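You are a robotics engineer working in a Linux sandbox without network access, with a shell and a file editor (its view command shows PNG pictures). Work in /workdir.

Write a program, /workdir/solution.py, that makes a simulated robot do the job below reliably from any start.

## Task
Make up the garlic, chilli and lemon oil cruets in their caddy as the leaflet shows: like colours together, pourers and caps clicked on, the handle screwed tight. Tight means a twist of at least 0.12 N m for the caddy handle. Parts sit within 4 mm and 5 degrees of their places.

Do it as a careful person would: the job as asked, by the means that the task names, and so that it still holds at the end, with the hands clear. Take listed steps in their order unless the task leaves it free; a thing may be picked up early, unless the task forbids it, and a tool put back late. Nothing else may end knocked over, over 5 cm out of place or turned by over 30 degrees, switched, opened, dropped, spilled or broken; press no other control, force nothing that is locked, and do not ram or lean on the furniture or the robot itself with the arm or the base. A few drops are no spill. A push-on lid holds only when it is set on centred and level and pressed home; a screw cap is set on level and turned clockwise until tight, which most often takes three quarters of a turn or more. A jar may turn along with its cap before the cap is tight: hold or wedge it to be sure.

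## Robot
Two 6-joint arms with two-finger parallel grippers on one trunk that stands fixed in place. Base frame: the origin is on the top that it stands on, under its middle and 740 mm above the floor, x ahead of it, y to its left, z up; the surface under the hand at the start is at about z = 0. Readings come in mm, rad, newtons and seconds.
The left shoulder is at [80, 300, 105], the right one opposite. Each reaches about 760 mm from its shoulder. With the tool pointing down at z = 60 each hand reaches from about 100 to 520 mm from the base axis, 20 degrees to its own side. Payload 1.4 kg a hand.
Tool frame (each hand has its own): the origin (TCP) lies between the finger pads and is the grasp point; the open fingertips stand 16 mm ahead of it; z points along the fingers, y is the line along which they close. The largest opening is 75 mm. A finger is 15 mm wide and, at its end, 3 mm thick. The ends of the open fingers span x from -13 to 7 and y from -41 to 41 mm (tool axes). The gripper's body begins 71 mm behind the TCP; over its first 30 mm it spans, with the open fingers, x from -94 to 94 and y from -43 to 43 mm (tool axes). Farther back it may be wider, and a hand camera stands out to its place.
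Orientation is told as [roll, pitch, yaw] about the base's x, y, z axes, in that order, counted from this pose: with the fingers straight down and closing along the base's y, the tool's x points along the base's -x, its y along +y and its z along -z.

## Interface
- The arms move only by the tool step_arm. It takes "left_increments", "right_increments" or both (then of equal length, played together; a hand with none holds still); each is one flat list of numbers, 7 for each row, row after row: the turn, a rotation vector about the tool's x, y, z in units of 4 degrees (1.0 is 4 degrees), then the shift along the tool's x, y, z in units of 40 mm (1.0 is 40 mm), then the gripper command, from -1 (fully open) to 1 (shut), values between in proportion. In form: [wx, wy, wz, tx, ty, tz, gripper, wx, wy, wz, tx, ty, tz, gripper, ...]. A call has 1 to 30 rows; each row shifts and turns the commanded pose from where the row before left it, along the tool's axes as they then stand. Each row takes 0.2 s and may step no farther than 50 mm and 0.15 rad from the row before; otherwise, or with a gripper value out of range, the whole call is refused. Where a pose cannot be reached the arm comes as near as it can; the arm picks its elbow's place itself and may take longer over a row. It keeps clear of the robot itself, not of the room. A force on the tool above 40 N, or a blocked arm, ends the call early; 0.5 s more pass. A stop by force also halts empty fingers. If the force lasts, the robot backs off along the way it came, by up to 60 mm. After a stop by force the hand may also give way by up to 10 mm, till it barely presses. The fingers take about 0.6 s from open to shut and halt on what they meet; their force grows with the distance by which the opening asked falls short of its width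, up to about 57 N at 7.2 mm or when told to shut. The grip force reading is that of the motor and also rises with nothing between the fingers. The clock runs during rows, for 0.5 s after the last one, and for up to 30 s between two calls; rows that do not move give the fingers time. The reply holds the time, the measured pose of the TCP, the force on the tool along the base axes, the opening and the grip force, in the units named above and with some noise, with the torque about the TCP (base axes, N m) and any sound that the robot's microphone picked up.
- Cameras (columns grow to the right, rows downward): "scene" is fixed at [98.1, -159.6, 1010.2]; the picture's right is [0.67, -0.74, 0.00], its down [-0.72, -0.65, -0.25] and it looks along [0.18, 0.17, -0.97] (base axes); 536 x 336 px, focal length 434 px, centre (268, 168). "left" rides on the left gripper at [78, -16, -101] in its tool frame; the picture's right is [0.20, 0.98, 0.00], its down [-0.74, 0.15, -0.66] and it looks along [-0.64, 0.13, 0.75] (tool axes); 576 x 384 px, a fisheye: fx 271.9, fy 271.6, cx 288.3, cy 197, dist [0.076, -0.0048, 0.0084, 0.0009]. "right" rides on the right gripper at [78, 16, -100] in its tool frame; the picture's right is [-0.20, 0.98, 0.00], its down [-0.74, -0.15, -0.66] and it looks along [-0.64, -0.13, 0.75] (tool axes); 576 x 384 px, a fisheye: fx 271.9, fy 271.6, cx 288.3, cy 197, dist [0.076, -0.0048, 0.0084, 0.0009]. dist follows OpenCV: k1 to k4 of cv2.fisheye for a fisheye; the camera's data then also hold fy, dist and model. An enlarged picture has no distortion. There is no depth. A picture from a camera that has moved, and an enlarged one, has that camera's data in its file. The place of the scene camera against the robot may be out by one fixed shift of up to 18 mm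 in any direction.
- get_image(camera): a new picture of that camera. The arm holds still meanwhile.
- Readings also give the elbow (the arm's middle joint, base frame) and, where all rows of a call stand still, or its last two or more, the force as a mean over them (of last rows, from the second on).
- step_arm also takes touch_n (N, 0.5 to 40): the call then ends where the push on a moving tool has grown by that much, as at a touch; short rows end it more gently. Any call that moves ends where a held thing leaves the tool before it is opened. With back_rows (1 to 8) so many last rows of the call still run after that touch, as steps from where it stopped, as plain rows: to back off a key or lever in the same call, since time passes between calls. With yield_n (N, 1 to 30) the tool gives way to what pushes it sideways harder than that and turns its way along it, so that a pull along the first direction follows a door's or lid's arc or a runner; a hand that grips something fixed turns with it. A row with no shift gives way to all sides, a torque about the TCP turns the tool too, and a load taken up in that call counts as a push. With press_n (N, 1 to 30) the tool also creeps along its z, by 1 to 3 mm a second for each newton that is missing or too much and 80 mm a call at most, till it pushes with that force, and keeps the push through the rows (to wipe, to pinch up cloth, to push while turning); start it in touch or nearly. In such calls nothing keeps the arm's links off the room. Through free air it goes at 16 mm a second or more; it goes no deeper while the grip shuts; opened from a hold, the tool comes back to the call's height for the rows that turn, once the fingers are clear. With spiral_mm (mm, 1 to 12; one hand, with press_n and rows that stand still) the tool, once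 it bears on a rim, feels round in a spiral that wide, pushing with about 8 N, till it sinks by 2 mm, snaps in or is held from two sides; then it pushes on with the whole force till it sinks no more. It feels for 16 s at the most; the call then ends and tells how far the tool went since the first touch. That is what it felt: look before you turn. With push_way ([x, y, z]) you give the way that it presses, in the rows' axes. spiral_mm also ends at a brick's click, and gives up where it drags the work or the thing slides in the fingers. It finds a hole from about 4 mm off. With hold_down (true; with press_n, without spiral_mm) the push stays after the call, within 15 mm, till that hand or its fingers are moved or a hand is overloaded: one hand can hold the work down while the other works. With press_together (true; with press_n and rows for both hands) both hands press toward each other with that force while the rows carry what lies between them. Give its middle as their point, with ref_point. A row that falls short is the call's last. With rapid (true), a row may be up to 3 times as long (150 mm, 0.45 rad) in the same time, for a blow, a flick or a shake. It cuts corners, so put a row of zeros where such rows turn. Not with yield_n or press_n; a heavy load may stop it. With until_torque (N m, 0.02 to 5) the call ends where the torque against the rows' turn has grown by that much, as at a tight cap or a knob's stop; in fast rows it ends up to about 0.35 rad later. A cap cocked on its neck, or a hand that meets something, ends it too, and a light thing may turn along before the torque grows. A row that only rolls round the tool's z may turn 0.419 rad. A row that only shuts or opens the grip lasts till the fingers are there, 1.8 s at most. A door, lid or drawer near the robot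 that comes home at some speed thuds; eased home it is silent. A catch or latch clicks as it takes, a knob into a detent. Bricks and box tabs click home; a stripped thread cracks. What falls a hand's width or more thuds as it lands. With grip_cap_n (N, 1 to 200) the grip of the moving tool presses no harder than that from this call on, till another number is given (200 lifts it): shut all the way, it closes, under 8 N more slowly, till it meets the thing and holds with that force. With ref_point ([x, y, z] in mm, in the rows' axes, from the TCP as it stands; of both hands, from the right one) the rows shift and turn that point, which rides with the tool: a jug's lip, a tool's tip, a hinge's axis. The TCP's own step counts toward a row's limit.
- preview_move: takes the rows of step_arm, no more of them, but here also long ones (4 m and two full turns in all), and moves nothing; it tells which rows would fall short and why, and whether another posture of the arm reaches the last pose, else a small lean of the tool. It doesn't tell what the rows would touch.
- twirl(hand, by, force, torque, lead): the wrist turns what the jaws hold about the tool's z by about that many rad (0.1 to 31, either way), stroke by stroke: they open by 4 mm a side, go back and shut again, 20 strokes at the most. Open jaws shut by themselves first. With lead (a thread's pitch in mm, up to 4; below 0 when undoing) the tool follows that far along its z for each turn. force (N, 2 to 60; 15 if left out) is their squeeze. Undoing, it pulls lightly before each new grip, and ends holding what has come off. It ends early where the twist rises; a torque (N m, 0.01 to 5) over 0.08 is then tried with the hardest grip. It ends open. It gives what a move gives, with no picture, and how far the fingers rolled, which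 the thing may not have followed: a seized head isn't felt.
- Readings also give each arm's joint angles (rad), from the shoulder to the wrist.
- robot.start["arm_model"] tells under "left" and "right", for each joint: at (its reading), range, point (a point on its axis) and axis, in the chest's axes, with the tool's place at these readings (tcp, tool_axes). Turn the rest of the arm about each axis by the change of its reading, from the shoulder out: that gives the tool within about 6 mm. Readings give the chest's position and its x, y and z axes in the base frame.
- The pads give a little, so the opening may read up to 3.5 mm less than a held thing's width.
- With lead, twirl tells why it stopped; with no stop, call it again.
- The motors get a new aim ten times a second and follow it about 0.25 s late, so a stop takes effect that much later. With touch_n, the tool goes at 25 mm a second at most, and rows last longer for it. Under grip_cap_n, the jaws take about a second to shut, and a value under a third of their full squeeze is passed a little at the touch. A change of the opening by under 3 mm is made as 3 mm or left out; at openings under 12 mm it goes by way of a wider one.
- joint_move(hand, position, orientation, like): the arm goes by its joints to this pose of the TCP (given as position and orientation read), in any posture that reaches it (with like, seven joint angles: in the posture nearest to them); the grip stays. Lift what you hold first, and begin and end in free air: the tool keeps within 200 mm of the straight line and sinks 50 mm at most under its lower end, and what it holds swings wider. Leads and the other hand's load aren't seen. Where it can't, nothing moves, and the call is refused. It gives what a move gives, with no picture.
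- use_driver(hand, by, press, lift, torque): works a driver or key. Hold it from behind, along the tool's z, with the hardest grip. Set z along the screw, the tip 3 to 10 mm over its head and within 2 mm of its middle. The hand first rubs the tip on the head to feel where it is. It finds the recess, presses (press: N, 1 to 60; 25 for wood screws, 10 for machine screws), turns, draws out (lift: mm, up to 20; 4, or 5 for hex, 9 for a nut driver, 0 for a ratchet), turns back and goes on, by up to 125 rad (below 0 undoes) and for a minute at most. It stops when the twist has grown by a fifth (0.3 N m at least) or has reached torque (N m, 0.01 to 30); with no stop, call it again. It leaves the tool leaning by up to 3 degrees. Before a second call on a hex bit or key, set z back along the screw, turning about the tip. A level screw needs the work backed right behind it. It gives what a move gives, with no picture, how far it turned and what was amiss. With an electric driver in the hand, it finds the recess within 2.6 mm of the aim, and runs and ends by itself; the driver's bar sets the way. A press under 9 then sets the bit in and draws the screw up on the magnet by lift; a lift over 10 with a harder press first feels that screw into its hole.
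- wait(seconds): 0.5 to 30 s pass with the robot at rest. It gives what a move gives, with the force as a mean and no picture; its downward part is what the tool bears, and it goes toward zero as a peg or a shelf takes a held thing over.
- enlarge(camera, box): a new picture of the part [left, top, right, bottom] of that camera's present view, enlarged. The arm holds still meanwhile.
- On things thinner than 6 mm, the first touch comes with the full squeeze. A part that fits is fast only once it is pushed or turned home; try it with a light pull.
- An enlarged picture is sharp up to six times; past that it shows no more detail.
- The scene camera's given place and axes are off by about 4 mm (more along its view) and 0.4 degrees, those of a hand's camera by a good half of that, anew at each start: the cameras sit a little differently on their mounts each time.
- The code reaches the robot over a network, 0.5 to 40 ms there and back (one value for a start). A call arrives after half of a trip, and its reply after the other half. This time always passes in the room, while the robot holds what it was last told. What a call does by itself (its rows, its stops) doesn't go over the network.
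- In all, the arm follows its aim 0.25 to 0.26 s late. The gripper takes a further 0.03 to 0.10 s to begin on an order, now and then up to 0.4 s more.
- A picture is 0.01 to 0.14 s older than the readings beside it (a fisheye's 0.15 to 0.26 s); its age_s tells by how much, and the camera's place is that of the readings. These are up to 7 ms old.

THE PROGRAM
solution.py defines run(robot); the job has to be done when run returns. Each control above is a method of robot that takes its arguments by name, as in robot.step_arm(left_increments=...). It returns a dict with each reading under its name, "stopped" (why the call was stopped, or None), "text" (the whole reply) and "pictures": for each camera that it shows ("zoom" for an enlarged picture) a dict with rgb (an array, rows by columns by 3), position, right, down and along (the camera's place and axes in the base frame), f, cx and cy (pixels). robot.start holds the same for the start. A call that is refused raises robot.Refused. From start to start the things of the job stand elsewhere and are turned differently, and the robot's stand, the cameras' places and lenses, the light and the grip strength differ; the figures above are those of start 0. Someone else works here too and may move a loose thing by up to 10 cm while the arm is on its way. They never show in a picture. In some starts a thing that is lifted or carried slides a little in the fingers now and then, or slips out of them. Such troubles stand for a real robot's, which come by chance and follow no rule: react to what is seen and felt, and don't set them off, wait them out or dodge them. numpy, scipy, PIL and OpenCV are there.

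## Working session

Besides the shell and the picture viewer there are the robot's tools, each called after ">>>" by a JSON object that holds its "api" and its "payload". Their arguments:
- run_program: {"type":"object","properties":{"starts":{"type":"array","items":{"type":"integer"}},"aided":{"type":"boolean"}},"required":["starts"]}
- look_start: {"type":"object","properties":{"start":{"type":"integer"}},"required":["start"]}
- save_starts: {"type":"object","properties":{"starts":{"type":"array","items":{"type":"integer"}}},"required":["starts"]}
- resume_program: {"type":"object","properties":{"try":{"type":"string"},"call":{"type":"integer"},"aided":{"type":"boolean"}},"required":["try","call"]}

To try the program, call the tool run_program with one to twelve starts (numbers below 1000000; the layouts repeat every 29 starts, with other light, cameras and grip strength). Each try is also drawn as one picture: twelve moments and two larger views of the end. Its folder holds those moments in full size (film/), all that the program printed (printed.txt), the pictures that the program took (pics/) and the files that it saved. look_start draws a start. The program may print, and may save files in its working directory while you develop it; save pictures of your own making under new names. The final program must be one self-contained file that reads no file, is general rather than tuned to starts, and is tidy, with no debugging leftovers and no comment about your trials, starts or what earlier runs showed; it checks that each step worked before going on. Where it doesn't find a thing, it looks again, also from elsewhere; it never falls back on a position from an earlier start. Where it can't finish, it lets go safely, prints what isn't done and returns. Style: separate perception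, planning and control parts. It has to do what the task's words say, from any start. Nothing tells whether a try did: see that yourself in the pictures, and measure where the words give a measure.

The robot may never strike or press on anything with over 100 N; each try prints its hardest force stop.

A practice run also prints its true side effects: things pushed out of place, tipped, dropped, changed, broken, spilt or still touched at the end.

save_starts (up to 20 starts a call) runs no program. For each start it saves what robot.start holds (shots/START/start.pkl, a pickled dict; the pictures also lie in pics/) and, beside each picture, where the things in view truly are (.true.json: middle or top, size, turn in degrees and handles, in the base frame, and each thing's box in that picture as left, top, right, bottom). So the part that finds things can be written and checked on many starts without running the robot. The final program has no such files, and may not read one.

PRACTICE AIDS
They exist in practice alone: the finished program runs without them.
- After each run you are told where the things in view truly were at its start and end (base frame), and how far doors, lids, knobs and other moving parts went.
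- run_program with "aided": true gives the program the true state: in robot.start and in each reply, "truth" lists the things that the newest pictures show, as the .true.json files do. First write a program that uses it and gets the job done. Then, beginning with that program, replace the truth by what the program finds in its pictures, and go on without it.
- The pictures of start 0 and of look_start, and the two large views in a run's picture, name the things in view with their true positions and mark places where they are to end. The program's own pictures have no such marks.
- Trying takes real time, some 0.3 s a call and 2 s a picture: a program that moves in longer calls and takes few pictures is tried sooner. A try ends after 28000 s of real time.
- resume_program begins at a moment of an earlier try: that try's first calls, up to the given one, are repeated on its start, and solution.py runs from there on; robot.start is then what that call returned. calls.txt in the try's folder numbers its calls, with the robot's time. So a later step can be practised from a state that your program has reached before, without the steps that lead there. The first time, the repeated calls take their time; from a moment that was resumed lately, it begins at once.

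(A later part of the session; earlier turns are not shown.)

```bash
cd /workdir && cat src/g_job.py
```

```text
# ======================================================================
# The job
# ======================================================================

class Unfinished(Exception):
    """The job cannot go on."""


def around(where, radius, heights):
    """Points that frame an upright stretch of a thing with this pose."""
    ring = [radius * level(k * math.pi / 4) for k in range(8)]
    return apply(where, [point + UP * z for point in ring for z in heights])


def around_part(part):
    return around(part.pose, width_of(part.kind) / 2 + 6, (0, height_of(part.kind)))


class Job:
    ORDER = ("cruet", "infuser", "pourer", "cap", "handle")
    NEIGHBOURS = {"caddy": (), "cruet": ("cruet", "handle"), "handle": ("cruet",),
                  "infuser": ("infuser", "pourer"), "pourer": ("infuser", "pourer"),
                  "cap": ("cap", "pourer")}
    TRIES = 24

    def __init__(self, robot):
        self.robot, self.belief = robot, Belief(robot.start)
        self.planner = Planner(self.belief)
        self.arms = {side: Arm(robot, self.belief, side) for side in SIDES}
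        self.parked = set()
        self.sightings = {part: 0 for part in self.belief.parts.values()}
        self.finger_looks = {side: 0 for side in SIDES}
        self.rests = None
        self.misfits = self.misses = 0
        self.screwed = 0.0

    def parts_of(self, *kinds):
        return [part for kind in kinds for part in self.belief.parts.values() if part.kind == kind]

    # ---- getting about

    def room(self, side, without=()):
        room = Room(self.belief, side, without)
        tops = [part.top for part in self.parts_of("caddy", *self.ORDER) if not part.located]
        if tops:
            room.cover_unknown(max(tops) + 4)
        return room

    def travel(self, arm, joints, opening=None):
        """Takes the arm to a posture along a free path."""
        route = self.room(arm.side).path(joints, max(opening or 0, arm.tool.opening))
        if route is None:
            raise Setback(f"the {arm.side} arm has no free path")
        self.parked.discard(arm.side)
        arm.follow(route, opening)

    def travel_to(self, arm, tool, opening=None):
        joints, _ = self.room(arm.side).joints(tool)
        if joints is None:
            raise Setback("a pose is out of reach")
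        self.travel(arm, joints, opening)

    def park(self, arm):
        if arm.side not in self.parked:
            self.travel(arm, parking_joints(arm.tool.kinematics))
            self.parked.add(arm.side)

    def use(self, side):
        """The arm of this side, once the other one is out of the way."""
        self.park(self.arms[other_side(side)])
        return self.arms[side]

    def rise(self, arm, *heights):
        """Lifts a hand straight up through these heights, tilting it as far as the wrist needs."""
        room, start = self.room(arm.side), arm.tool.pose
        route = [room.tilted(shifted(start, UP * (z - start[2, 3])), 2 * DEG) for z in heights]
        arm.follow([joints for joints in route if joints is not None] or [arm.tool.joints])

    # ---- looking

    def take_in(self, view, parts=None):
        """Follows the parts (or all, the vivid ones first) in a view; gives the verdict on each."""
        if parts is None:
            parts = self.parts_of("caddy", "pourer", "infuser", "cruet", "cap", "handle", "tray")
            parts.sort(key=lambda part: part.colour <= WHITE and part.kind != "caddy")
        verdicts = {}
        for part in parts:
            verdicts[part] = view.follow(part) if part.located else HIDDEN
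            self.sightings[part] += verdicts[part] == SEEN
        return verdicts

    def likely_place(self, part):
        if part.lost_at:
            return part.lost_at[-1]
        if part.known:
            return part.middle * [1, 1, 0]
        near = [other.middle for other in self.parts_of(*self.NEIGHBOURS[part.kind]) if other.found]
        return np.mean(near, axis=0) * [1, 1, 0] if near else None

    def chances(self, part, points):
        """How likely a part that is not found is to be at each point."""
        place = self.likely_place(part)
        if place is None:
            return np.exp(-0.5 * (((points - [300, 50, 20]) / [90, 300, 1]) ** 2).sum(axis=1))
        return np.exp(-0.5 * (np.linalg.norm(points - place, axis=1) / 90) ** 2) + 0.01

    def is_wanted(self, part):
        return not part.found or self.sightings[part] < 2

    def search(self, parts):
        """Looks from more and more places till each part has been seen twice."""
        x, y = np.meshgrid(*(np.arange(a, b, 40) for a, b in WORK_AREA.T))
        points = np.column_stack([x.ravel(), y.ravel(), np.full(x.size, 20.0)])
        unseen = {part: np.ones(len(points)) for part in parts}
        for looks in range(20):
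            if looks in (3, 10):
                for part in filter(self.is_wanted, parts):
                    if part.lost_at and part.kind in HANDLING:
                        self.study(part, part.lost_at[0 if looks == 3 else -1])
            wanted = list(filter(self.is_wanted, parts))
            if not wanted:
                return
            goals, weights = [points], [np.zeros(len(points))]
            for part in wanted:
                if part.found:
                    goals.append(apply(part.pose, [0 * UP, UP * height_of(part.kind)]))
                    weights.append([0.5, 0.5])
                else:
                    chances = self.chances(part, points) * unseen[part]
                    weights[0] += chances / chances.sum()
            view = self.look_out(np.vstack(goals), np.concatenate(weights))
            self.take_stock(view, wanted, looks)
            worth = self.planner.sight_worth(view.tool, view.tool.pose, points, 400)
            for part in parts:
                unseen[part] *= 1 - 0.85 * worth
        lost = [part.name for part in parts if not part.found]
        if lost:
            raise Unfinished("not found: " + ", ".join(lost))

    def study(self, part, place):
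        """Looks closely, from all round, for a part that lies awkwardly near a place."""
        pool, taken, focus = Pool(part, place), [], around(pose(place), 105, (0, 60))
        for _ in range(6):
            view = self.look_out(np.vstack([focus, *[place + UP * 20] * 8]), taken=taken)
            self.take_in(view)
            if not self.is_wanted(part):
                return
            taken.append(view.tool.camera.pose[:3, 3])
            pool.add(self.arms[view.tool.side].look(focus))
            where = pool.find()
            if where is not None:
                self.belief.put_beside(part, where, self.belief.caddy)
                self.belief.loosen(part, 1.5, 1.5, pose(part.middle))
                self.sightings[part] = 2
                return

    def look_out(self, points, weights=None, sides=SIDES, like=None, taken=()):
        """A view, by an empty hand, from where most of the weighted points are in sight."""
        weights = np.ones(len(points)) if weights is None else weights
        rooms = [self.room(side) for side in sides
                 if self.belief.held_by(self.belief.tools[side]) is None]
        postures = self.planner.view(rooms, points, weights, like, taken)
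        for room, joints in itertools.islice(postures, 12):
            try:
                arm = self.use(room.tool.side)
                self.travel(arm, joints, MAX_OPENING)
            except Setback:
                continue
            view = arm.look()
            if self.finger_looks[arm.side] < 3:
                self.finger_looks[arm.side] += view.follow_fingers()
            return view
        raise Unfinished("there is no place to look from")

    def get_bearings(self, arm, tool, part):
        """Looks about from postures like that of a tool pose, till the arm is sure enough in it."""
        joints = arm.tool.kinematics.solve(tool)
        marks = np.array([other.middle for other in self.belief.found_parts()
                          if other.colour > WHITE or other.kind == "caddy"])
        weights = 1 / (100 + np.linalg.norm(marks - part.middle, axis=1)) ** 2
        for _ in range(4):
            if self.belief.doubt_of_reach(arm.tool, joints, part) > 3:
                self.take_in(self.look_out(marks, weights, [arm.side], joints))

    def take_stock(self, view, wanted, looks):
        """Follows all that has been found, and looks for those of the wanted that have not."""
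        for part, verdict in self.take_in(view).items():
            if part in wanted and part.found and (
                    verdict == MISSING
                    or verdict == SEEN and view.colour_shown(part) not in (PLAIN, part.colour)):
                part.found = False
            part.known |= part.found and self.sightings[part] >= 2
        for part in sorted(wanted, key=lambda part: part.colour == WHITE):
            if not part.found and self.find(view, part, looks):
                self.sightings[part] = 1

    def find(self, view, part, looks):
        """With each look the search goes wider, and asks less of a cap, which is soon imagined."""
        place, radius = self.likely_place(part), 200 + 15 * looks
        if place is None:
            if part.colour <= WHITE and part.kind != "caddy":
                return False
            place, radius = np.zeros(3), 900
        return view.find(part, place, radius, 0.73 - 0.015 * looks if part.kind == "cap" else 0)

    def lose(self, part, why):
        """Notes that a part is no longer where it was believed to be."""
        if part.parent is not None:
            self.belief.attach(part, None)
        part.found, part.seated, part.disturbed = False, False, True
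        part.lost_at.append(part.middle * [1, 1, 0])
        self.sightings[part] = 0
        raise Setback(f"the {part.name} {why}")

    def survey(self):
        for arm in self.arms.values():
            picture = Picture(self.robot.start["pictures"][arm.side], arm.wood)
            self.finger_looks[arm.side] += View(self.belief, arm.tool, picture).follow_fingers()
        for arm in self.arms.values():
            self.rise(arm, 170, 215, 275)
        self.search(self.parts_of("caddy", "pourer", "infuser", "cruet", "cap", "handle"))
        self.belief.place_trays()

    # ---- picking up

    def plan_pick(self, part):
        """A part that is hard to get at waits till the others of its kind are out of the way."""
        if part.parent is None and not (part.upright and part.kind in ("infuser", "handle")):
            self.belief.rest_on_floor(part)
        urgent = all(other is part or other.seated or other.waits
                     for other in self.parts_of(part.kind))
        plan = self.planner.next_pick(part, urgent)
        if plan is None and not urgent:
            part.waits = True
            raise Setback(f"the {part.name} is hemmed in")
        if plan is None:
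            for tool in self.belief.tools.values():
                tool.barred.clear()
            self.lose(part, "cannot be taken where it seems to be")
        return plan

    def reach_for(self, part):
        """Brings the open fingers of the best hand round a part, looking on the way."""
        plan = self.plan_pick(part)
        arm, self.rests, part.grip = self.use(plan.side), plan.rests, plan.width
        if plan.rests is None:
            self.get_bearings(arm, plan.end, self.belief.caddy)
        self.get_bearings(arm, part.pose @ plan.grasp, part)
        self.travel_to(arm, shifted(part.pose @ plan.grasp, UP * plan.rise), plan.opening)
        self.take_in(arm.look())
        above = arm.tool.pose
        try:
            self.look_at_pick(arm, part, plan, first=True)
            arm.slide(self.line_up(arm, part.pose @ plan.grasp, 20))
            arm.settle(shifted(part.pose @ plan.grasp, UP * 20), within=2.0)
            self.look_at_pick(arm, part, plan)
            short = arm.descend(self.line_up(arm, part.pose @ plan.grasp, 0))
            arm.settle(shifted(part.pose @ plan.grasp, UP * short), within=0.6)
            self.look_at_pick(arm, part, plan)
            arm.settle(shifted(part.pose @ plan.grasp, UP * short), within=0.6)
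        except Setback as setback:
            if isinstance(setback, Blocked) or not part.found:
                arm.tool.note_failure()
            self.belief.doubt_arm(arm.tool)
            arm.lift(above[2, 3] - arm.tool.pose[2, 3])
            raise
        return arm

    @staticmethod
    def line_up(arm, grasp, rise):
        """Brings the hand right over its grasp; gives the pose so high above that."""
        arm.settle(shifted(grasp, UP * (arm.tool.pose[2, 3] - grasp[2, 3])), within=2.0)
        return shifted(grasp, UP * rise)

    def look_at_pick(self, arm, part, plan, first=False):
        """The first look has to show the part; later on, it is dim in the hand's shadow."""
        focus = around_part(part)
        if part.kind == "handle":
            focus = around(part.pose, 20, (120, height_of(part.kind)))
        view = arm.look(focus)
        verdict = self.take_in(view, [part, self.belief.tray])[part]
        unsure = part.disturbed or part.rested or not part.upright
        if first and part.parent is None and unsure and view.reconsider(part):
            raise Setback(f"the {part.name} lies otherwise than it seemed")
        if verdict == MISSING or first and verdict == HIDDEN:
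            self.lose(part, "is not where it was")
        if not self.planner.still_fits(part, plan):
            raise Setback(f"the {part.name} needs another grasp")

    def close_on(self, arm, part):
        opening = arm.set_opening(part.grip - 9)
        if not -4.5 < opening - part.grip < 0.5:
            arm.tool.note_failure()
            arm.set_opening(max(opening, part.grip) + 12)
            arm.lift(40)
            raise Setback(f"the fingers did not close on the {part.name}")

    def pick(self, part):
        arm = self.reach_for(part)
        self.close_on(arm, part)
        self.belief.grasp(part, arm.tool)
        self.misfits, part.fast = 0, False
        arm.lift(30)
        self.check_hold(part)

    def check_hold(self, part):
        if part.held and part.parent.opening < part.grip - 6:
            self.lose(part, "slipped out of the fingers")

    # ---- putting down

    def carry(self, part):
        """Takes a held part to its seat, or to the rest that its pick was planned for.

        One that will not go on, try after try, is put down to be looked at and taken anew.
        """
        arm, handling = self.use(part.parent.side), HANDLING[part.kind]
        if self.rests is None and handling.push and self.misfits > 3:
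            self.rests = self.planner.any_rests(part)
        if self.rests is None and self.is_over_seat(part):
            arm.slide(self.goal_over_seat(part, handling.clear + HOVER))
        else:
            placing = self.placing(arm, part)
            self.travel_to(arm, placing.way[-1])
            self.check_hold(part)
            self.take_in(arm.look())
            if self.rests is not None:
                return self.set_down(arm, part, placing.way[0] @ part.local)
        return self.mount_handle(arm, part) if part.kind == "handle" else self.insert(arm, part)

    def placing(self, arm, part):
        """The way to where the part is to go, or failing that to any free spot."""
        room, grasp = self.room(arm.side), inverse(part.local)
        placing = self.planner.placing(room, part, grasp, part.grip, self.rests)
        if placing is None:
            self.rests = self.planner.any_rests(part)
            placing = self.planner.placing(room, part, grasp, part.grip, self.rests)
        if placing is None:
            raise Unfinished(f"there is no way to put the {part.name} down")
        return placing

    def set_down(self, arm, part, rest):
        arm.slide(shifted(rest @ inverse(part.local), UP * 6))
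        arm.slide(rest @ inverse(part.local), step=8)
        arm.press(part.middle, 3)
        arm.set_opening(part.grip + 14)
        self.belief.let_go(part)
        arm.lift(45)
        if self.take_in(arm.look(around_part(part)), [part])[part] != SEEN:
            self.lose(part, "did not stay where it was put")

    # ---- putting in place

    def goal_over_seat(self, part, rise):
        """The tool's pose that holds the part upright, so high above its seat."""
        seat = self.belief.seat_pose(part) @ pose(UP * rise)
        return spun_like(part.pose, seat) @ inverse(part.local)

    def off_seat(self, part):
        """Where the part's foot is, from its seat."""
        return apply(inverse(self.belief.seat_pose(part)), part.pose[:3, 3])

    def is_over_seat(self, part):
        return part.upright and norm(self.off_seat(part)[:2]) < 15

    def sits_right(self, part):
        """Whether a part is in its place; one that has to be made fast must be that."""
        off, lean = norm(self.off_seat(part)), lean_of(part.pose)
        if part.kind in ("cruet", "infuser"):
            return off < 4 and lean < 5 * DEG
        return part.fast and off < 12 and part.upright

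    def supports_of(self, part):
        """What the part will rest on, from the caddy up."""
        support = self.belief.seat_of(part)[0]
        return [support] if support.kind == "caddy" else [*self.supports_of(support), support]

    def look_at_fit(self, part, eye):
        """Sees, with the camera of the arm eye, where the held part and its seat are.

        Clear glass is easily overlooked, so each time it takes one view more to give the seat up.
        """
        handling, supports = HANDLING[part.kind], self.supports_of(part)
        radius = width_of(part.kind) / 2 + 6
        focus = np.vstack([around(self.belief.seat_pose(part), max(radius, 28), handling.sight),
                           around(part.pose, radius, (0, min(100, height_of(part.kind))))])
        verdicts = self.take_in(eye.look(focus), [*supports, part])
        of_supports = [verdicts[support] for support in supports]
        self.misses = 0 if SEEN in of_supports else self.misses + (MISSING in of_supports)
        if self.misses > self.misfits:
            self.misses, self.misfits = 0, self.misfits + 1
            self.lose(self.belief.caddy, "is not where it was")

    def watch(self, part, target, taken):
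        """Turns the free hand's camera on a held part, from a new side; None if it cannot."""
        arm = self.arms[other_side(part.parent.side)]
        room, sight = self.room(arm.side), self.room(arm.side, [part, self.belief.caddy])
        for joints in itertools.islice(self.planner.close_view(room, sight, target, taken), 6):
            try:
                self.travel(arm, joints, MAX_OPENING)
            except Setback:
                continue
            taken.append(unit(arm.tool.camera.pose[:3, 3] - target))
            self.take_in(arm.look())
            return arm
        return None

    def approach(self, arm, part):
        """Comes down to just above where the fit gets close, looking on the way.

        The free hand looks too where the holding hand sees too little, or after a misfit.
        """
        handling, taken = HANDLING[part.kind], []
        mouth = apply(self.belief.seat_pose(part), UP * handling.entry)
        for height, doubt in ((handling.clear + 7, 1.0), (handling.entry + 4, 0.65)):
            arm.settle(self.goal_over_seat(part, height), part.pose[:3, 3], 1.0)
            self.check_hold(part)
            self.belief.loosen(part, (0.15, 0.02, 0.15), (0.05, 0.3, 0.05), arm.tool.pose)
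            for eye in (arm, self.arms[other_side(arm.side)])[:1 + bool(taken)]:
                self.look_at_fit(part, eye)
            while len(taken) < 3 and (self.belief.doubt_of_fit(part) > doubt
                                      or len(taken) < self.misfits):
                eye = self.watch(part, mouth, taken)
                if eye is None:
                    break
                self.look_at_fit(part, eye)
        self.use(arm.side)
        arm.settle(self.goal_over_seat(part, handling.entry + 2), part.pose[:3, 3], 0.5)

    def lower(self, arm, part, to):
        """Lowers a part in small steps, keeping it centred, till it is there or rests."""
        entry, aim = HANDLING[part.kind].entry, self.off_seat(part)[2]
        while aim > to:
            aim = max(to, aim - (3.5 if aim > entry - 9 else 14))
            arm.slide(self.goal_over_seat(part, aim), step=8)
            before = self.off_seat(part)[2]
            if before > aim + 2.5:
                arm.press(part.middle, 6)
                aim = self.off_seat(part)[2]
                if aim > before - 1.5:
                    break
        if self.off_seat(part)[2] > 0.65 * entry:
            self.misfit(arm, part, "did not go in")

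    def misfit(self, arm, part, why):
        """Notes that the part and its seat were not where they were believed to be."""
        self.misfits += 1
        self.belief.doubt_arm(arm.tool)
        self.belief.loosen(part, (1, 0.1, 1), (0.2, 2, 0.2), arm.tool.pose)
        raise Setback(f"the {part.name} {why}")

    def insert(self, arm, part):
        push, clicks = HANDLING[part.kind].push, arm.clicks
        self.approach(arm, part)
        self.lower(arm, part, 0.5 if push else -2)
        if push and arm.clicks == clicks:
            arm.press(part.middle, push)
        if push and arm.clicks == clicks:
            self.misfit(arm, part, "did not click")
        part.fast = push > 0
        self.belief.let_drift(arm.tool, 0.5)
        self.belief.loosen(self.belief.caddy, (0.3, 0.3, 0), (0, 0, 0.3))
        self.release(arm, part)
        self.confirm(arm, part)

    def release(self, arm, part, height=0.0):
        """Lets go of a part that is so high above its seat, and takes the hand away."""
        support, local = self.belief.seat_of(part)
        arm.set_opening(part.grip + 12)
        local = spun_like(inverse(support.pose) @ part.pose, shifted(local, UP * height))
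        self.belief.put(part, support, local)
        loose = 0.8 if part.kind in ("cruet", "infuser") else 0.2
        self.belief.loosen(part, (loose, loose, 2 * loose), (loose, loose, 0))
        self.rise(arm, arm.tool.pose[2, 3] + 25)

    def confirm(self, arm, part):
        """Checks by eye that a part sits in its place, from other sides too if need be."""
        handling, parts = HANDLING[part.kind], [*self.supports_of(part), part]
        focus = around(part.pose, 35, (min(handling.sight), height_of(part.kind)))
        verdict = self.take_in(arm.look(focus), parts)[part]
        for _ in range(3):
            if verdict != SEEN:
                verdict = self.take_in(self.look_out(focus), parts)[part]
        if verdict != SEEN:
            self.lose(part, "is not seen in its place")
        if not self.sits_right(part):
            raise Setback(f"the {part.name} does not sit right")
        part.seated = True

    # ---- the handle

    def mount_handle(self, arm, part):
        """Brings the handle in between the cruets and starts it on the stud's thread."""
        if not self.is_over_seat(part):
            self.watch(part, apply(part.pose, UP * 10), [])
            self.use(arm.side)
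            arm.slide(self.goal_over_seat(part, HANDLING[part.kind].clear + HOVER), step=15)
        stud, room = apply(self.belief.caddy.pose, UP * STUD_TOP), self.room(arm.side)
        back, forth = self.planner.stroke(room, self.goal_over_seat(part, 10), stud)
        back = min(back, self.planner.stroke(room, arm.tool.pose, stud)[0])
        arm.swing(stud, back)
        self.approach(arm, part)
        self.lower(arm, part, 1)
        arm.swing(part.middle, -back - forth, push=4)
        height = arm.tool.pose[2, 3]
        arm.lift(7)
        if arm.tool.pose[2, 3] > height + 3:
            self.misfit(arm, part, "has not caught its thread")
        arm.lift(-7)
        self.screwed, part.fast = back + forth, True
        self.release(arm, part, THREAD_LENGTH)

    def tighten(self, part):
        """Screws the handle down, stroke by stroke, till it holds back hard."""
        arm, knob = self.reach_for(part), apply(part.pose, head_of(part.kind))
        back, forth = self.planner.stroke(self.room(arm.side, [part]), arm.tool.pose, knob)
        start, begun = turned(arm.tool.pose, UP * back, knob), self.screwed
        turns_in_thread, free = THREAD_LENGTH / THREAD_PITCH, [0.0]

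        def behind():
            return wrap(heading_of(start[:3, 1]) - heading_of(arm.tool.pose[:3, 1]))

        while self.screwed < 2 * math.pi * (turns_in_thread + 1):
            arm.swing(knob, behind())
            sunk = THREAD_PITCH * (self.screwed - begun) / (2 * math.pi)
            arm.settle(shifted(start, -UP * sunk), within=0.8)
            self.close_on(arm, part)
            stopped = arm.swing(knob, -back - forth, until_torque=TIGHT_TWIST)
            self.screwed += behind()
            twist, tight = arm.twist(), np.median(free) + TIGHT_TWIST
            if (stopped or twist > tight - TIGHT_TWIST / 2) and self.nip_up(arm, knob, tight):
                self.belief.loosen(self.belief.caddy, (2, 2, 0), (0, 0, 3))
                self.release(arm, part)
                if self.screwed < 2 * math.pi * (turns_in_thread - 1):
                    raise Unfinished("the handle jams before it is down")
                return
            free.append(twist)
            arm.set_opening(part.grip + 12)
        raise Unfinished("the handle does not get tight")

    @staticmethod
    def nip_up(arm, knob, tight):
        """Turns on by a few degrees; tells whether the twist has risen beyond tight."""
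        for _ in range(4):
            arm.swing(knob, -2 * DEG)
            if arm.twist(4) > tight:
                return True
        return False

    # ---- the whole job

    def advance(self, part):
        """Takes the next step with a part, whatever state it is in."""
        self.check_hold(part)
        self.search([each for each in (*self.supports_of(part), part) if not each.found])
        if part.held:
            self.carry(part)
        elif not self.sits_right(part):
            self.pick(part)
        else:
            self.belief.attach(part, self.belief.seat_of(part)[0])
            if part.kind == "handle":
                self.tighten(part)
            part.seated = True

    def make_up(self, kind):
        """Brings all parts of a kind to their places."""
        tries = Counter()
        while left := [part for part in self.parts_of(kind) if not part.seated]:
            part = min(left, key=lambda part: part.waits)
            tries[part] += 1
            if tries[part] > self.TRIES:
                raise Unfinished(f"the {part.name} will not go to its place")
            try:
                self.advance(part)
            except Setback as setback:
                print("Trying again:", setback)

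    def inspect(self):
        """Looks the caddy over from several sides; tells whether nothing has left its place."""
        unseen, misses = self.parts_of("cruet", "pourer", "cap", "handle"), Counter()
        for _ in range(4):
            if unseen:
                verdicts = self.take_in(self.look_out(np.array([part.middle for part in unseen])))
                unseen = [part for part in unseen if verdicts[part] != SEEN]
                misses.update(part for part in unseen if verdicts[part] == MISSING)
        gone = [part for part in unseen if misses[part] >= 3]
        for part in gone:
            with suppress(Setback):
                self.lose(part, "has left its place")
        return not gone

    def run(self):
        self.survey()
        for _ in range(3):
            for kind in self.ORDER:
                self.make_up(kind)
            if self.inspect():
                return
        raise Unfinished("parts do not stay in their places")

    def clear_hands(self):
        """Puts down whatever is still held, and takes both arms out of the way."""
        for arm in self.arms.values():
            part = self.belief.held_by(arm.tool)
            for _ in range(4):
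                if part is not None and part.held:
                    with suppress(Setback, Unfinished):
                        self.rests = self.planner.any_rests(part)
                        self.carry(part)
            if part is not None and part.held:
                with suppress(Setback):
                    arm.descend(shifted(arm.tool.pose, -UP * lowest_of(part.kind, part.pose)))
                self.belief.attach(part, None)
            with suppress(Setback):
                arm.set_opening(max(arm.asked, arm.tool.opening + 12))
                self.park(arm)


def run(robot):
    job = Job(robot)
    try:
        job.run()
    except (Unfinished, Setback) as why:
        left = [part.name for part in job.parts_of(*job.ORDER) if not part.seated]
        print(f"Stopped, since {why}. Not done:", ", ".join(left))
    job.clear_hands()
```

```bash
cd /workdir && cat bench.py t66.py t68.py; cat exp_drop.py; cat build.py
```

```text
from dev import *
def view_of(case,k,drop=True):
    n,pic,s=case['views'][k]; B=Belief(case['start']); tool=B.tools[s['side']]
    tool.set_reading(s['tool']); tool.camera.local=inverse(tool.pose)@s['camera']; tool.opening=s['opening']; B.covariance*=1e-3
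    o=B.tools[other_side(s['side'])]; o.set_reading(o.kinematics.chain(parking_joints(o.kinematics))[0])
    for p in B.parts.values():
        if p.name in s['parts']: B.put(p,None,s['parts'][p.name]); p.found=p.known=True
    B.cruet_tray=case.get('cruet_tray',np.array([320.,400,0]))
    part=next(p for p in B.parts.values() if p.name==case['name']); part.found=False; part.known=part.disturbed=True
    B.put(part,None,case['last'])
    return View(B,tool,Picture(pic,s['wood'])),part
from bench import *
cv2.setNumThreads(1)
def dist(a,b,kind):
    e=[0*UP,UP*height_of(kind)]; return np.linalg.norm(apply(a,e)-apply(b,e),axis=1).max()
if __name__=='__main__':
  cases=pickle.load(open(sys.argv[2] if len(sys.argv)>2 else '/tmp/slips2.pkl','rb'))
  for i in map(int,sys.argv[1].split()):
    c=cases[i]; kind=c['name'].split()[-1]; around=apply(c['last'],UP*height_of(kind)/2)*[1,1,0]; pool=None; line=[]; t0=time.time()
    for k in range(min(5,len(c['views']))):
        v,p=view_of(c,k); pool=pool or Pool(p,around); pool.add(v)
        if k<2: continue
        m,w=pool.best_fit(); far=max([f[0] for f in pool.fits if norm(apply(f[1],UP*height_of(kind)/2)-apply(c['ref'],UP*height_of(kind)/2))>25],default=0)
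        line.append('m%.2f d%.0f (far %.2f)'%(m,dist(w,c['ref'],kind),far))
    print(i,c['run'][4:],c['name'],' | '.join(line),'%.0fs'%(time.time()-t0),flush=True)
from bench import *
run,call,name,n0=sys.argv[1],int(sys.argv[2]),sys.argv[3],int(sys.argv[4])
job=job_at(run,call); pics,snaps=load(run); B=job.belief
for t in B.parts.values(): t.lost_at=[]
part=next(p for p in B.parts.values() if p.name==name)
with suppress(Setback): job.lose(part,'x')
N=[n0-1]
def look_out(points,weights=None,sides=SIDES,like=None,taken=()):
    r=next(job.planner.view([job.room(s) for s in SIDES],points,np.ones(len(points)) if weights is None else weights,like,taken))
    t=r[0].tool; print('eye',apply(t.kinematics.chain(r[1])[0],t.camera.local[:3,3]).round(),t.side)
    N[0]+=1; s=snaps[N[0]]; B.take_reading(s['side'],s['reading']); B.tools[s['side']].opening=s['opening']
    o=B.tools[other_side(s['side'])]; o.set_reading(o.kinematics.chain(parking_joints(o.kinematics))[0])
    return job.arms[s['side']].look()
job.look_out=look_out
Arm.look=lambda a,focus=None: View(B,a.tool,Picture(pics[N[0]],a.wood))
t0=time.time(); job.study(part,part.lost_at[0]); print(part.found,part.middle,lean_of(part.pose)/DEG,time.time()-t0)
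p=job.plan_pick(part); print(p.side,p.cost,p.width,p.gap,p.rests and (len(p.rests),lean_of(p.rests[0].pose)/DEG),time.time()-t0)
# practice harness: lets parts fall on the way, to exercise the recovery
_DROPPED = set(); _carry = Job.carry
def _drop_carry(job, part):
    if part.name in _DROPPED or not any(k in part.name for k in CFG.get('drops', [])): return _carry(job, part)
    _DROPPED.add(part.name); arm = job.use(part.parent.side)
    rng = np.random.default_rng(int(abs(part.middle[0]) * 1000) + CFG.get('seed', 0))
    goal = job.room(arm.side).joints(job.placing(arm, part).way[-1])[0]
    route = job.room(arm.side).path(goal, arm.tool.opening); got = []
    arm.trace = lambda readings, **k: got.extend(readings) or 'x'
    with suppress(Setback): arm.follow(route)
    del arm.trace
    n = max(2, int(len(got) * rng.uniform(*CFG.get('share', [0.15, 0.85])))); asked = arm.asked
    poses = [arm.tool.reading, *got[:n]]; flat = []
    for i, (a, b) in enumerate(zip(poses[:-1], poses[1:])):
        t = twist_of(inverse(a) @ b); o = min(75, part.grip + 20) if i >= n - 2 else asked
        flat += [round(float(v), 5) for v in (*t[3:] / (4 * DEG), *t[:3] / 40, 1 - 2 * o / 75)]
    for i in range(0, len(flat), 210): arm.take(arm.robot.step_arm(**{arm.side + '_increments': flat[i:i + 210]}))
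    L('DROP', part.name, 'from', part.pose[:3, 3].round(), 'lean %.0f' % (lean_of(part.pose) / DEG))
    arm.set_opening(asked)
    raise Setback('test drop of the ' + part.name)
Job.carry = _drop_carry
import glob,sys
fs=sorted(glob.glob('/workdir/src/[a-y]_*.py' if 'final' in sys.argv else '/workdir/src/[a-z]_*.py'))
s=''.join(open(f).read() for f in fs);compile(s,'solution.py','exec');open('/workdir/solution.py','w').write(s)
```

```bash
cd /workdir && cat src/a_model.py
```

```text
"""Makes up three oil cruets in their caddy, in the order of the leaflet.

The program has five parts: models of the robot and of the parts, perception,
planning, control, and the job itself. Lengths are in mm, angles in rad, and a
pose is a 4 x 4 matrix in the base frame unless its name says otherwise.
"""
import copy
import itertools
import math
import re
from collections import Counter, namedtuple
from contextlib import contextmanager, suppress

import cv2
import numpy as np
from scipy.spatial import ConvexHull

# ======================================================================
# Models: geometry
# ======================================================================

DEG = math.pi / 180
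UP = np.array([0.0, 0.0, 1.0])
TOOL_DOWN = np.diag([-1.0, 1.0, -1.0])


def norm(v):
    return float(np.linalg.norm(v))


def unit(v):
    return v / (np.linalg.norm(v, axis=-1, keepdims=True) + 1e-12)


def ramp(x, low, high):
    return np.clip((x - low) / (high - low), 0, 1)


def wrap(angle):
    return (angle + math.pi) % (2 * math.pi) - math.pi


def level(heading):
    """The level unit vector with this heading."""
    return np.array([math.cos(heading), math.sin(heading), 0.0])


def heading_of(v):
    return math.atan2(v[1], v[0])


def rot(vector):
    return cv2.Rodrigues(np.array(vector, float))[0]


def rot_vector(matrix):
    skew = (matrix - matrix.T)[[2, 0, 1], [1, 2, 0]] / 2
    cos = (np.trace(matrix) - 1) / 2
    if cos < -0.9:
        return cv2.Rodrigues(np.ascontiguousarray(matrix))[0].ravel()
    return unit(skew) * math.atan2(norm(skew), cos)


def rot_onto(a, b):
    """The least rotation that takes direction a to direction b."""
    axis = np.cross(a, b)
    if norm(axis) < 1e-9:
        axis = np.cross(a, [0.6, 0.8, 0.0])
    return rot(unit(axis) * math.atan2(norm(np.cross(a, b)), np.dot(a, b)))


def pose(position=(0, 0, 0), rotation=None):
    out = np.eye(4)
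    out[:3, 3] = position
    if rotation is not None:
        out[:3, :3] = rotation
    return out


def inverse(p):
    return pose(-p[:3, :3].T @ p[:3, 3], p[:3, :3].T)


def apply(p, points):
    return np.asarray(points, float) @ p[:3, :3].T + p[:3, 3]


def shifted(p, shift):
    return pose(p[:3, 3] + shift, p[:3, :3])


def turned(p, vector, about):
    """The pose p turned by a rotation vector about a point."""
    r = rot(vector)
    return pose(about - r @ about, r) @ p


def motion(twist):
    """The small motion with this shift (first three) and turn (last three)."""
    return pose(twist[:3], rot(twist[3:]))


def twist_of(p):
    return np.r_[p[:3, 3], rot_vector(p[:3, :3])]


def adjoint(p):
    """Takes twists from the frame p to the frame that p is given in."""
    out = np.zeros((6, 6))
    out[:3, :3] = out[3:, 3:] = p[:3, :3]
    out[:3, 3:] = np.cross(p[:3, 3], p[:3, :3].T).T
    return out


def lean_of(p):
    """How far the z axis of a pose is from upright."""
    return math.acos(np.clip(p[2, 2], -1, 1))


def between(a, b, share):
    turn = rot_vector(a[:3, :3].T @ b[:3, :3])
    return pose(a[:3, 3] + share * (b[:3, 3] - a[:3, 3]), a[:3, :3] @ rot(share * turn))


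def steps_in(a, b, shift, turn):
    """How many steps of this shift and turn lie between two poses."""
    change = twist_of(inverse(a) @ b)
    return max(norm(change[:3]) / shift, norm(change[3:]) / turn)


def spun_like(model, p):
    """The pose p, turned about its z axis to be as near as can be to the model pose."""
    return pose(p[:3, 3], rot_onto(model[:3, 2], p[:3, 2]) @ model[:3, :3])


def tool_rotation(heading, tilt):
    """Fingers down with the camera behind, then tilted forward to the heading."""
    return rot(UP * heading) @ rot([0, -tilt, 0]) @ TOOL_DOWN


# ======================================================================
# Models: the robot
# ======================================================================

SIDES = ("left", "right")
MOVING_JOINTS = [0, 1, 3, 4, 5, 6]
JOINT_LEVERS = np.array([600, 600, 450, 330, 260, 140])
MAX_OPENING = 75.0
FINGERTIP = 16.0

# The two edges of a finger that its camera sees against the background, from
# the tip back: x, distance outward from the pad's face, z (tool axes).
FINGER_BACK = np.array([(-5.6, 0.3, 16), (-18.6, 0.27, 1.6), (-39.5, 1.7, -21.6),
                        (-56, 2.84, -39.6)])
FINGER_FRONT = np.array([(5.4, 2.94, 14.9), (5.55, 7.65, -11.9), (5.7, 12.4, -23.7),
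                         (5.7, 18.8, -39)])


def other_side(side):
    return SIDES[side == SIDES[0]]


def read_pose(reading, side):
    """The tool's pose as a reading gives it."""
    roll, pitch, yaw = np.eye(3) * reading[side + "_orientation"]
    return pose(reading[side + "_position"], rot(yaw) @ rot(pitch) @ rot(roll) @ TOOL_DOWN)


class Kinematics:
    """An arm as its motors reckon it: a base turn, three pitch joints, a side tilt, a roll."""

    SHOULDER_OUT, UPPER_ARM, FOREARM, WRIST_DROP = 20.0, 264.0, np.array([245.0, 0, 60.0]), 74.0
    WRIST_IN_TOOL = np.array([-44.0, 0.0, -166.3])
    LINK_KG = (1.2, 0.9, 0.6, 1.0)
    STIFFNESS = np.array([80, 80, 80, 10, 10, 10]) * 1000.0

    def __init__(self, start, side):
        model = start["arm_model"][side]
        self.limits = np.array(model["range"])[MOVING_JOINTS]
        self.base = np.array([*model["point"][0][:2], start["chest position"][2]])
        self.hand = math.copysign(1, model["axis"][0][2])

    def chain(self, q):
        """The tool's pose, a point on each joint's axis, and these axes."""
        frame = rot(UP * self.hand * q[0])
        across = frame[:, 1]
        shoulder = self.base + self.SHOULDER_OUT * frame[:, 0]
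        elbow = shoulder + frame @ rot([0, q[1], 0]) @ (self.UPPER_ARM * UP)
        pitch = elbow + frame @ rot([0, q[1] + q[2] - math.pi / 2, 0]) @ self.FOREARM
        frame = frame @ rot([0, q[1] + q[2] + q[3] - math.pi, 0])
        wrist = pitch - self.WRIST_DROP * frame[:, 2]
        side_axis = -self.hand * frame[:, 0]
        frame = rot(side_axis * (q[4] - math.pi / 2)) @ frame
        roll_axis = -self.hand * frame[:, 2]
        frame = rot(roll_axis * q[5]) @ frame @ TOOL_DOWN
        tool = pose(wrist - frame @ self.WRIST_IN_TOOL, frame)
        points = np.array([self.base, shoulder, elbow, pitch, wrist, wrist])
        axes = np.array([self.hand * UP, across, across, across, side_axis, roll_axis])
        return tool, points, axes

    def solve(self, tool):
        """Joint angles for a tool pose, whatever their limits; None beyond the arm's length."""
        wrist = apply(tool, self.WRIST_IN_TOOL) - self.base
        turn = heading_of(wrist)
        m = rot(-UP * turn) @ tool[:3, :3] @ TOOL_DOWN
        pitch = math.atan2(m[0, 2], m[2, 2])
        out = math.hypot(*wrist[:2]) - self.SHOULDER_OUT + self.WRIST_DROP * math.sin(pitch)
        high = wrist[2] + self.WRIST_DROP * math.cos(pitch)
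        span, upper, fore = math.hypot(out, high), self.UPPER_ARM, norm(self.FOREARM)
        bend = (span ** 2 - upper ** 2 - fore ** 2) / (2 * upper * fore)
        if abs(bend) >= 1:
            return None
        bend = math.acos(bend)
        shoulder = math.atan2(out, high) - math.atan2(
            fore * math.sin(bend), upper + fore * math.cos(bend))
        elbow = bend + math.atan2(self.FOREARM[2], self.FOREARM[0])
        return np.array([self.hand * turn, shoulder, elbow, pitch + math.pi - shoulder - elbow,
                         math.pi / 2 + self.hand * math.asin(np.clip(m[1, 2], -1, 1)),
                         -self.hand * math.atan2(m[1, 0], m[1, 1])])

    def joint_twists(self, q):
        """The twist (base frame) that each joint gives the tool, as columns."""
        _, points, axes = self.chain(q)
        return np.vstack([np.cross(points, axes).T, axes.T])

    def aim_for(self, tool, force, point):
        """The pose to command so that the soft arm stands at tool and pushes so at a point."""
        q = self.solve(tool)
        torques = self.joint_twists(q).T @ np.r_[force, np.cross(point, force)]
        return self.chain(q + torques / self.STIFFNESS)[0]

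    def weight_torques(self, q):
        """Roughly what the arm's own weight loads each joint with, in N m."""
        tool, points, axes = self.chain(q)
        middles = [*(points[1:4] + points[2:5]) / 2, apply(tool, [-35, 0, -100])]
        torques = np.zeros(6)
        for middle, kg, joints in zip(middles, self.LINK_KG, (2, 3, 4, 6)):
            arm = middle - points[:joints]
            torques[:joints] += 0.00981 * kg * (
                arm[:, 0] * axes[:joints, 1] - arm[:, 1] * axes[:joints, 0])
        return torques


# ======================================================================
# Models: the parts
# ======================================================================

PLAIN, WHITE, RED, YELLOW, OWN = range(5)
COLOURS = {WHITE: "white", RED: "red", YELLOW: "yellow"}
TRAY_FLOOR, TRAY_RIM = 4.0, 10.0
TRAY_HALF = np.array([115.0, 120.0])
STAND_ROW = 70.0
CRUET_TRAY_RADIUS = 152.0
CADDY_FLOOR = 14.0
RING_SPREAD = 52.0
STUD_TOP = 26.0


class Lathe:
    """A surface of revolution about an upright axis.

    profile: (radius, height) corners, going outward, up, then inward.
    tint: its colour, one for all faces or one for each.
    creases: the corners that show as an edge even where both faces are seen.
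    trust: how much its edges count in a fit.
    """

    def __init__(self, profile, tint=PLAIN, creases=(), trust=1.0, opaque=True, at=(0, 0, 0)):
        self.profile = np.array(profile, float)
        self.tints = np.broadcast_to(tint, len(profile) - 1)
        self.creases, self.trust, self.opaque = creases, trust, opaque
        self.at = np.array(at, float)


def ring_place(colour):
    """The middle of a ring's floor in the caddy's frame."""
    return RING_SPREAD * level(120 * DEG * (colour - WHITE)) + CADDY_FLOOR * UP


RING = [(29, 0), (31.5, 0), (31.5, 15.3), (30.8, 16), (27.5, 16), (26.8, 15.3), (26.8, 0), (29, 0)]
# The first lathe of a part is its head: the piece that is easiest to pick out.
SHAPES = {
    "caddy": [
        Lathe([(0, 2), (88, 2), (88, 12), (86, 14), (0, 14)], trust=0.4),
        Lathe([(0, 14), (3, 14), (3, 25), (2, STUD_TOP), (0, STUD_TOP)]),
        *[Lathe(RING, colour, at=ring_place(colour)) for colour in COLOURS]],
    "cruet": [
        Lathe([(26, 55), (26, 40), (26.2, 40), (26.2, 70), (26, 70), (26, 55)],
              (PLAIN, OWN, OWN, OWN, PLAIN), creases=(2, 3)),
        Lathe([(0, 0), (24, 0), (26, 2), (26, 39), (25.9, 39)], trust=0.3, opaque=False),
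        Lathe([(26, 74), (19, 92), (19, 100), (22, 100), (22, 103), (19, 103), (19, 114),
               (18, 115), (0, 115)], trust=0.3, opaque=False)],
    "infuser": [
        Lathe([(0, 85), (18, 85), (18, 88), (12.5, 88), (12.5, 98), (11.5, 99), (0, 99)],
              OWN, creases=(2, 4)),
        Lathe([(0, 0), (10, 0), *[(14, z) for z in (5, 7.5, 26, 28, 45, 47, 64, 66, 85)], (0, 85)],
              creases=range(3, 10), trust=0.25)],
    "pourer": [
        Lathe([(0, 0), (23.5, 0), (23.5, 29), (21.5, 31), (0, 31)], OWN, creases=(2,)),
        Lathe([(7, 31), (7, 41.7), (4, 41.7), (4, 57), (3, 58), (0, 58)], trust=0.5)],
    "cap": [
        Lathe([(0, 19), (4.5, 19), (4.5, 0), (8, 0), (8, 19.2), (5.2, 22), (0, 22)], OWN)],
    "handle": [
        Lathe([(0, 190), (7, 190), (14, 196), (14, 214), (10, 220), (0, 220)]),
        Lathe([(0, 0), (9, 0), (9, 24), (4, 30), (4, 190)], creases=(2,))],
    "infuser stand": [
        Lathe([(0, 0), (20, 0), (20, 21.5), (16, 21.5), (16, 1), (0, 1)], creases=(2,))],
    "handle stand": [
        Lathe([(0, 0), (13, 0), (13, 20), (10, 20), (10, 1), (0, 1)], creases=(2,))],
    "tray": [],
    "ring": [Lathe(RING, OWN)],
}

# The room that each kind of thing takes up, as cylinders: radius, foot, top.
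BULK = {
    "caddy": [(88, 0, 14), (84, 14, 30)],
    "cruet": [(26, 0, 80), (22.5, 80, 115)],
    "infuser": [(14, 0, 85), (18, 85, 88), (12.5, 88, 99)],
    "pourer": [(23.5, 0, 31), (7, 31, 42), (4, 42, 58)],
    "cap": [(8, 0, 22)],
    "handle": [(9, 0, 30), (4, 30, 190), (14, 190, 220)],
    "infuser stand": [(20, 0, 21.5)],
    "handle stand": [(13, 0, 20)],
    "tray": [(0, 0, TRAY_RIM)],
}

# How a part is handled: the width it is gripped by, the lowest that a fingertip
# may come on it, what it sits on and how high on that, how far above its seat it
# comes clear and how far above it the fit gets close, the hardest push on it, the
# lean from which it rights itself, and the heights about its seat worth a look.
Handling = namedtuple("Handling", "width lowest support seat clear entry push rights sight")
HANDLING = {
    "cruet": Handling(52, 51, "caddy", CADDY_FLOOR, 16, 16, 0, 10 * DEG, (0, 16)),
    "infuser": Handling(25, 90.5, "cruet", 30, 85, 85, 0, 0, (0, 85)),
    "pourer": Handling(47, 8, "cruet", 103.7, 26, 14.5, 30, 14 * DEG, (-65, 0)),
    "cap": Handling(16, 5, "pourer", 42, 16, 16, 24, 16 * DEG, (-42, 0)),
    "handle": Handling(28, 194, "caddy", CADDY_FLOOR, 16, 12, 0, 0, (0, 55)),
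}
THREAD_LENGTH, THREAD_PITCH = 4.0, 1.0
TIGHT_TWIST = 0.22

# Other places by which a fallen part can be held, only to lay it down elsewhere:
# the cost of holding it there, how high on it that is, and how wide it is there.
OTHER_HOLDS = {
    "cruet": [(0, 55, 52), (0.3, 25, 52), (2.5, 101.5, 44)],
    "infuser": [(0, 55, 28), (0, 30, 28), (1, 10, 28), (1.5, 96, 25)],
    "pourer": [(0, 15, 47)],
    "cap": [(0, 10, 16)],
    "handle": [(0, 140, 8), (0, 170, 8), (0, 90, 8)],
}
# The slope of a part's axis when it lies on its side.
LYING_SLOPE = {"cruet": 0, "infuser": 4 / 85, "pourer": 0, "cap": 0, "handle": 5 / 196}


def height_of(kind):
    return BULK[kind][-1][2]


def width_of(kind):
    return 2 * max(radius for radius, _, _ in BULK[kind])


def head_of(kind):
    """The middle of a part's head, in its own frame."""
    heights = SHAPES[kind][0].profile[:, 1]
    return UP * (heights.min() + heights.max()) / 2


def lowest_of(kind, where):
    """The height of the lowest point of a part with this pose."""
    return min(where[2, 3] + z * where[2, 2] - radius * math.hypot(*where[2, :2])
               for radius, *ends in BULK[kind] for z in ends)


def set_on(kind, where, floor):
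    """A part's pose, raised or lowered till the part touches a top of this height."""
    return shifted(where, UP * (floor - lowest_of(kind, where)))


def leaning_pose(kind, under, heading, lean):
    """A part that touches a top, its middle over the point under, leaning toward the heading."""
    rotation = rot(UP * heading) @ rot([0, lean, 0])
    return set_on(kind, pose(under - rotation[:, 2] * height_of(kind) / 2, rotation), under[2])


def lying_pose(kind, under, heading):
    return leaning_pose(kind, under, heading, math.pi / 2 - LYING_SLOPE[kind])


def end_for_end(kind, where):
    """A part's pose, turned over about its middle."""
    return where @ pose(UP * height_of(kind), rot([math.pi, 0, 0]))


def directions(count, only_level):
    """(heading, lean) pairs, as dense as if so many were spread evenly over the sphere."""
    if only_level:
        return [(heading, math.pi / 2) for heading in np.arange(0, 2 * math.pi, 3 / count ** 0.5)]
    index = np.arange(count)
    return zip(index * math.pi * (3 - math.sqrt(5)), np.arccos(1 - 2 * (index + 0.5) / count))
```

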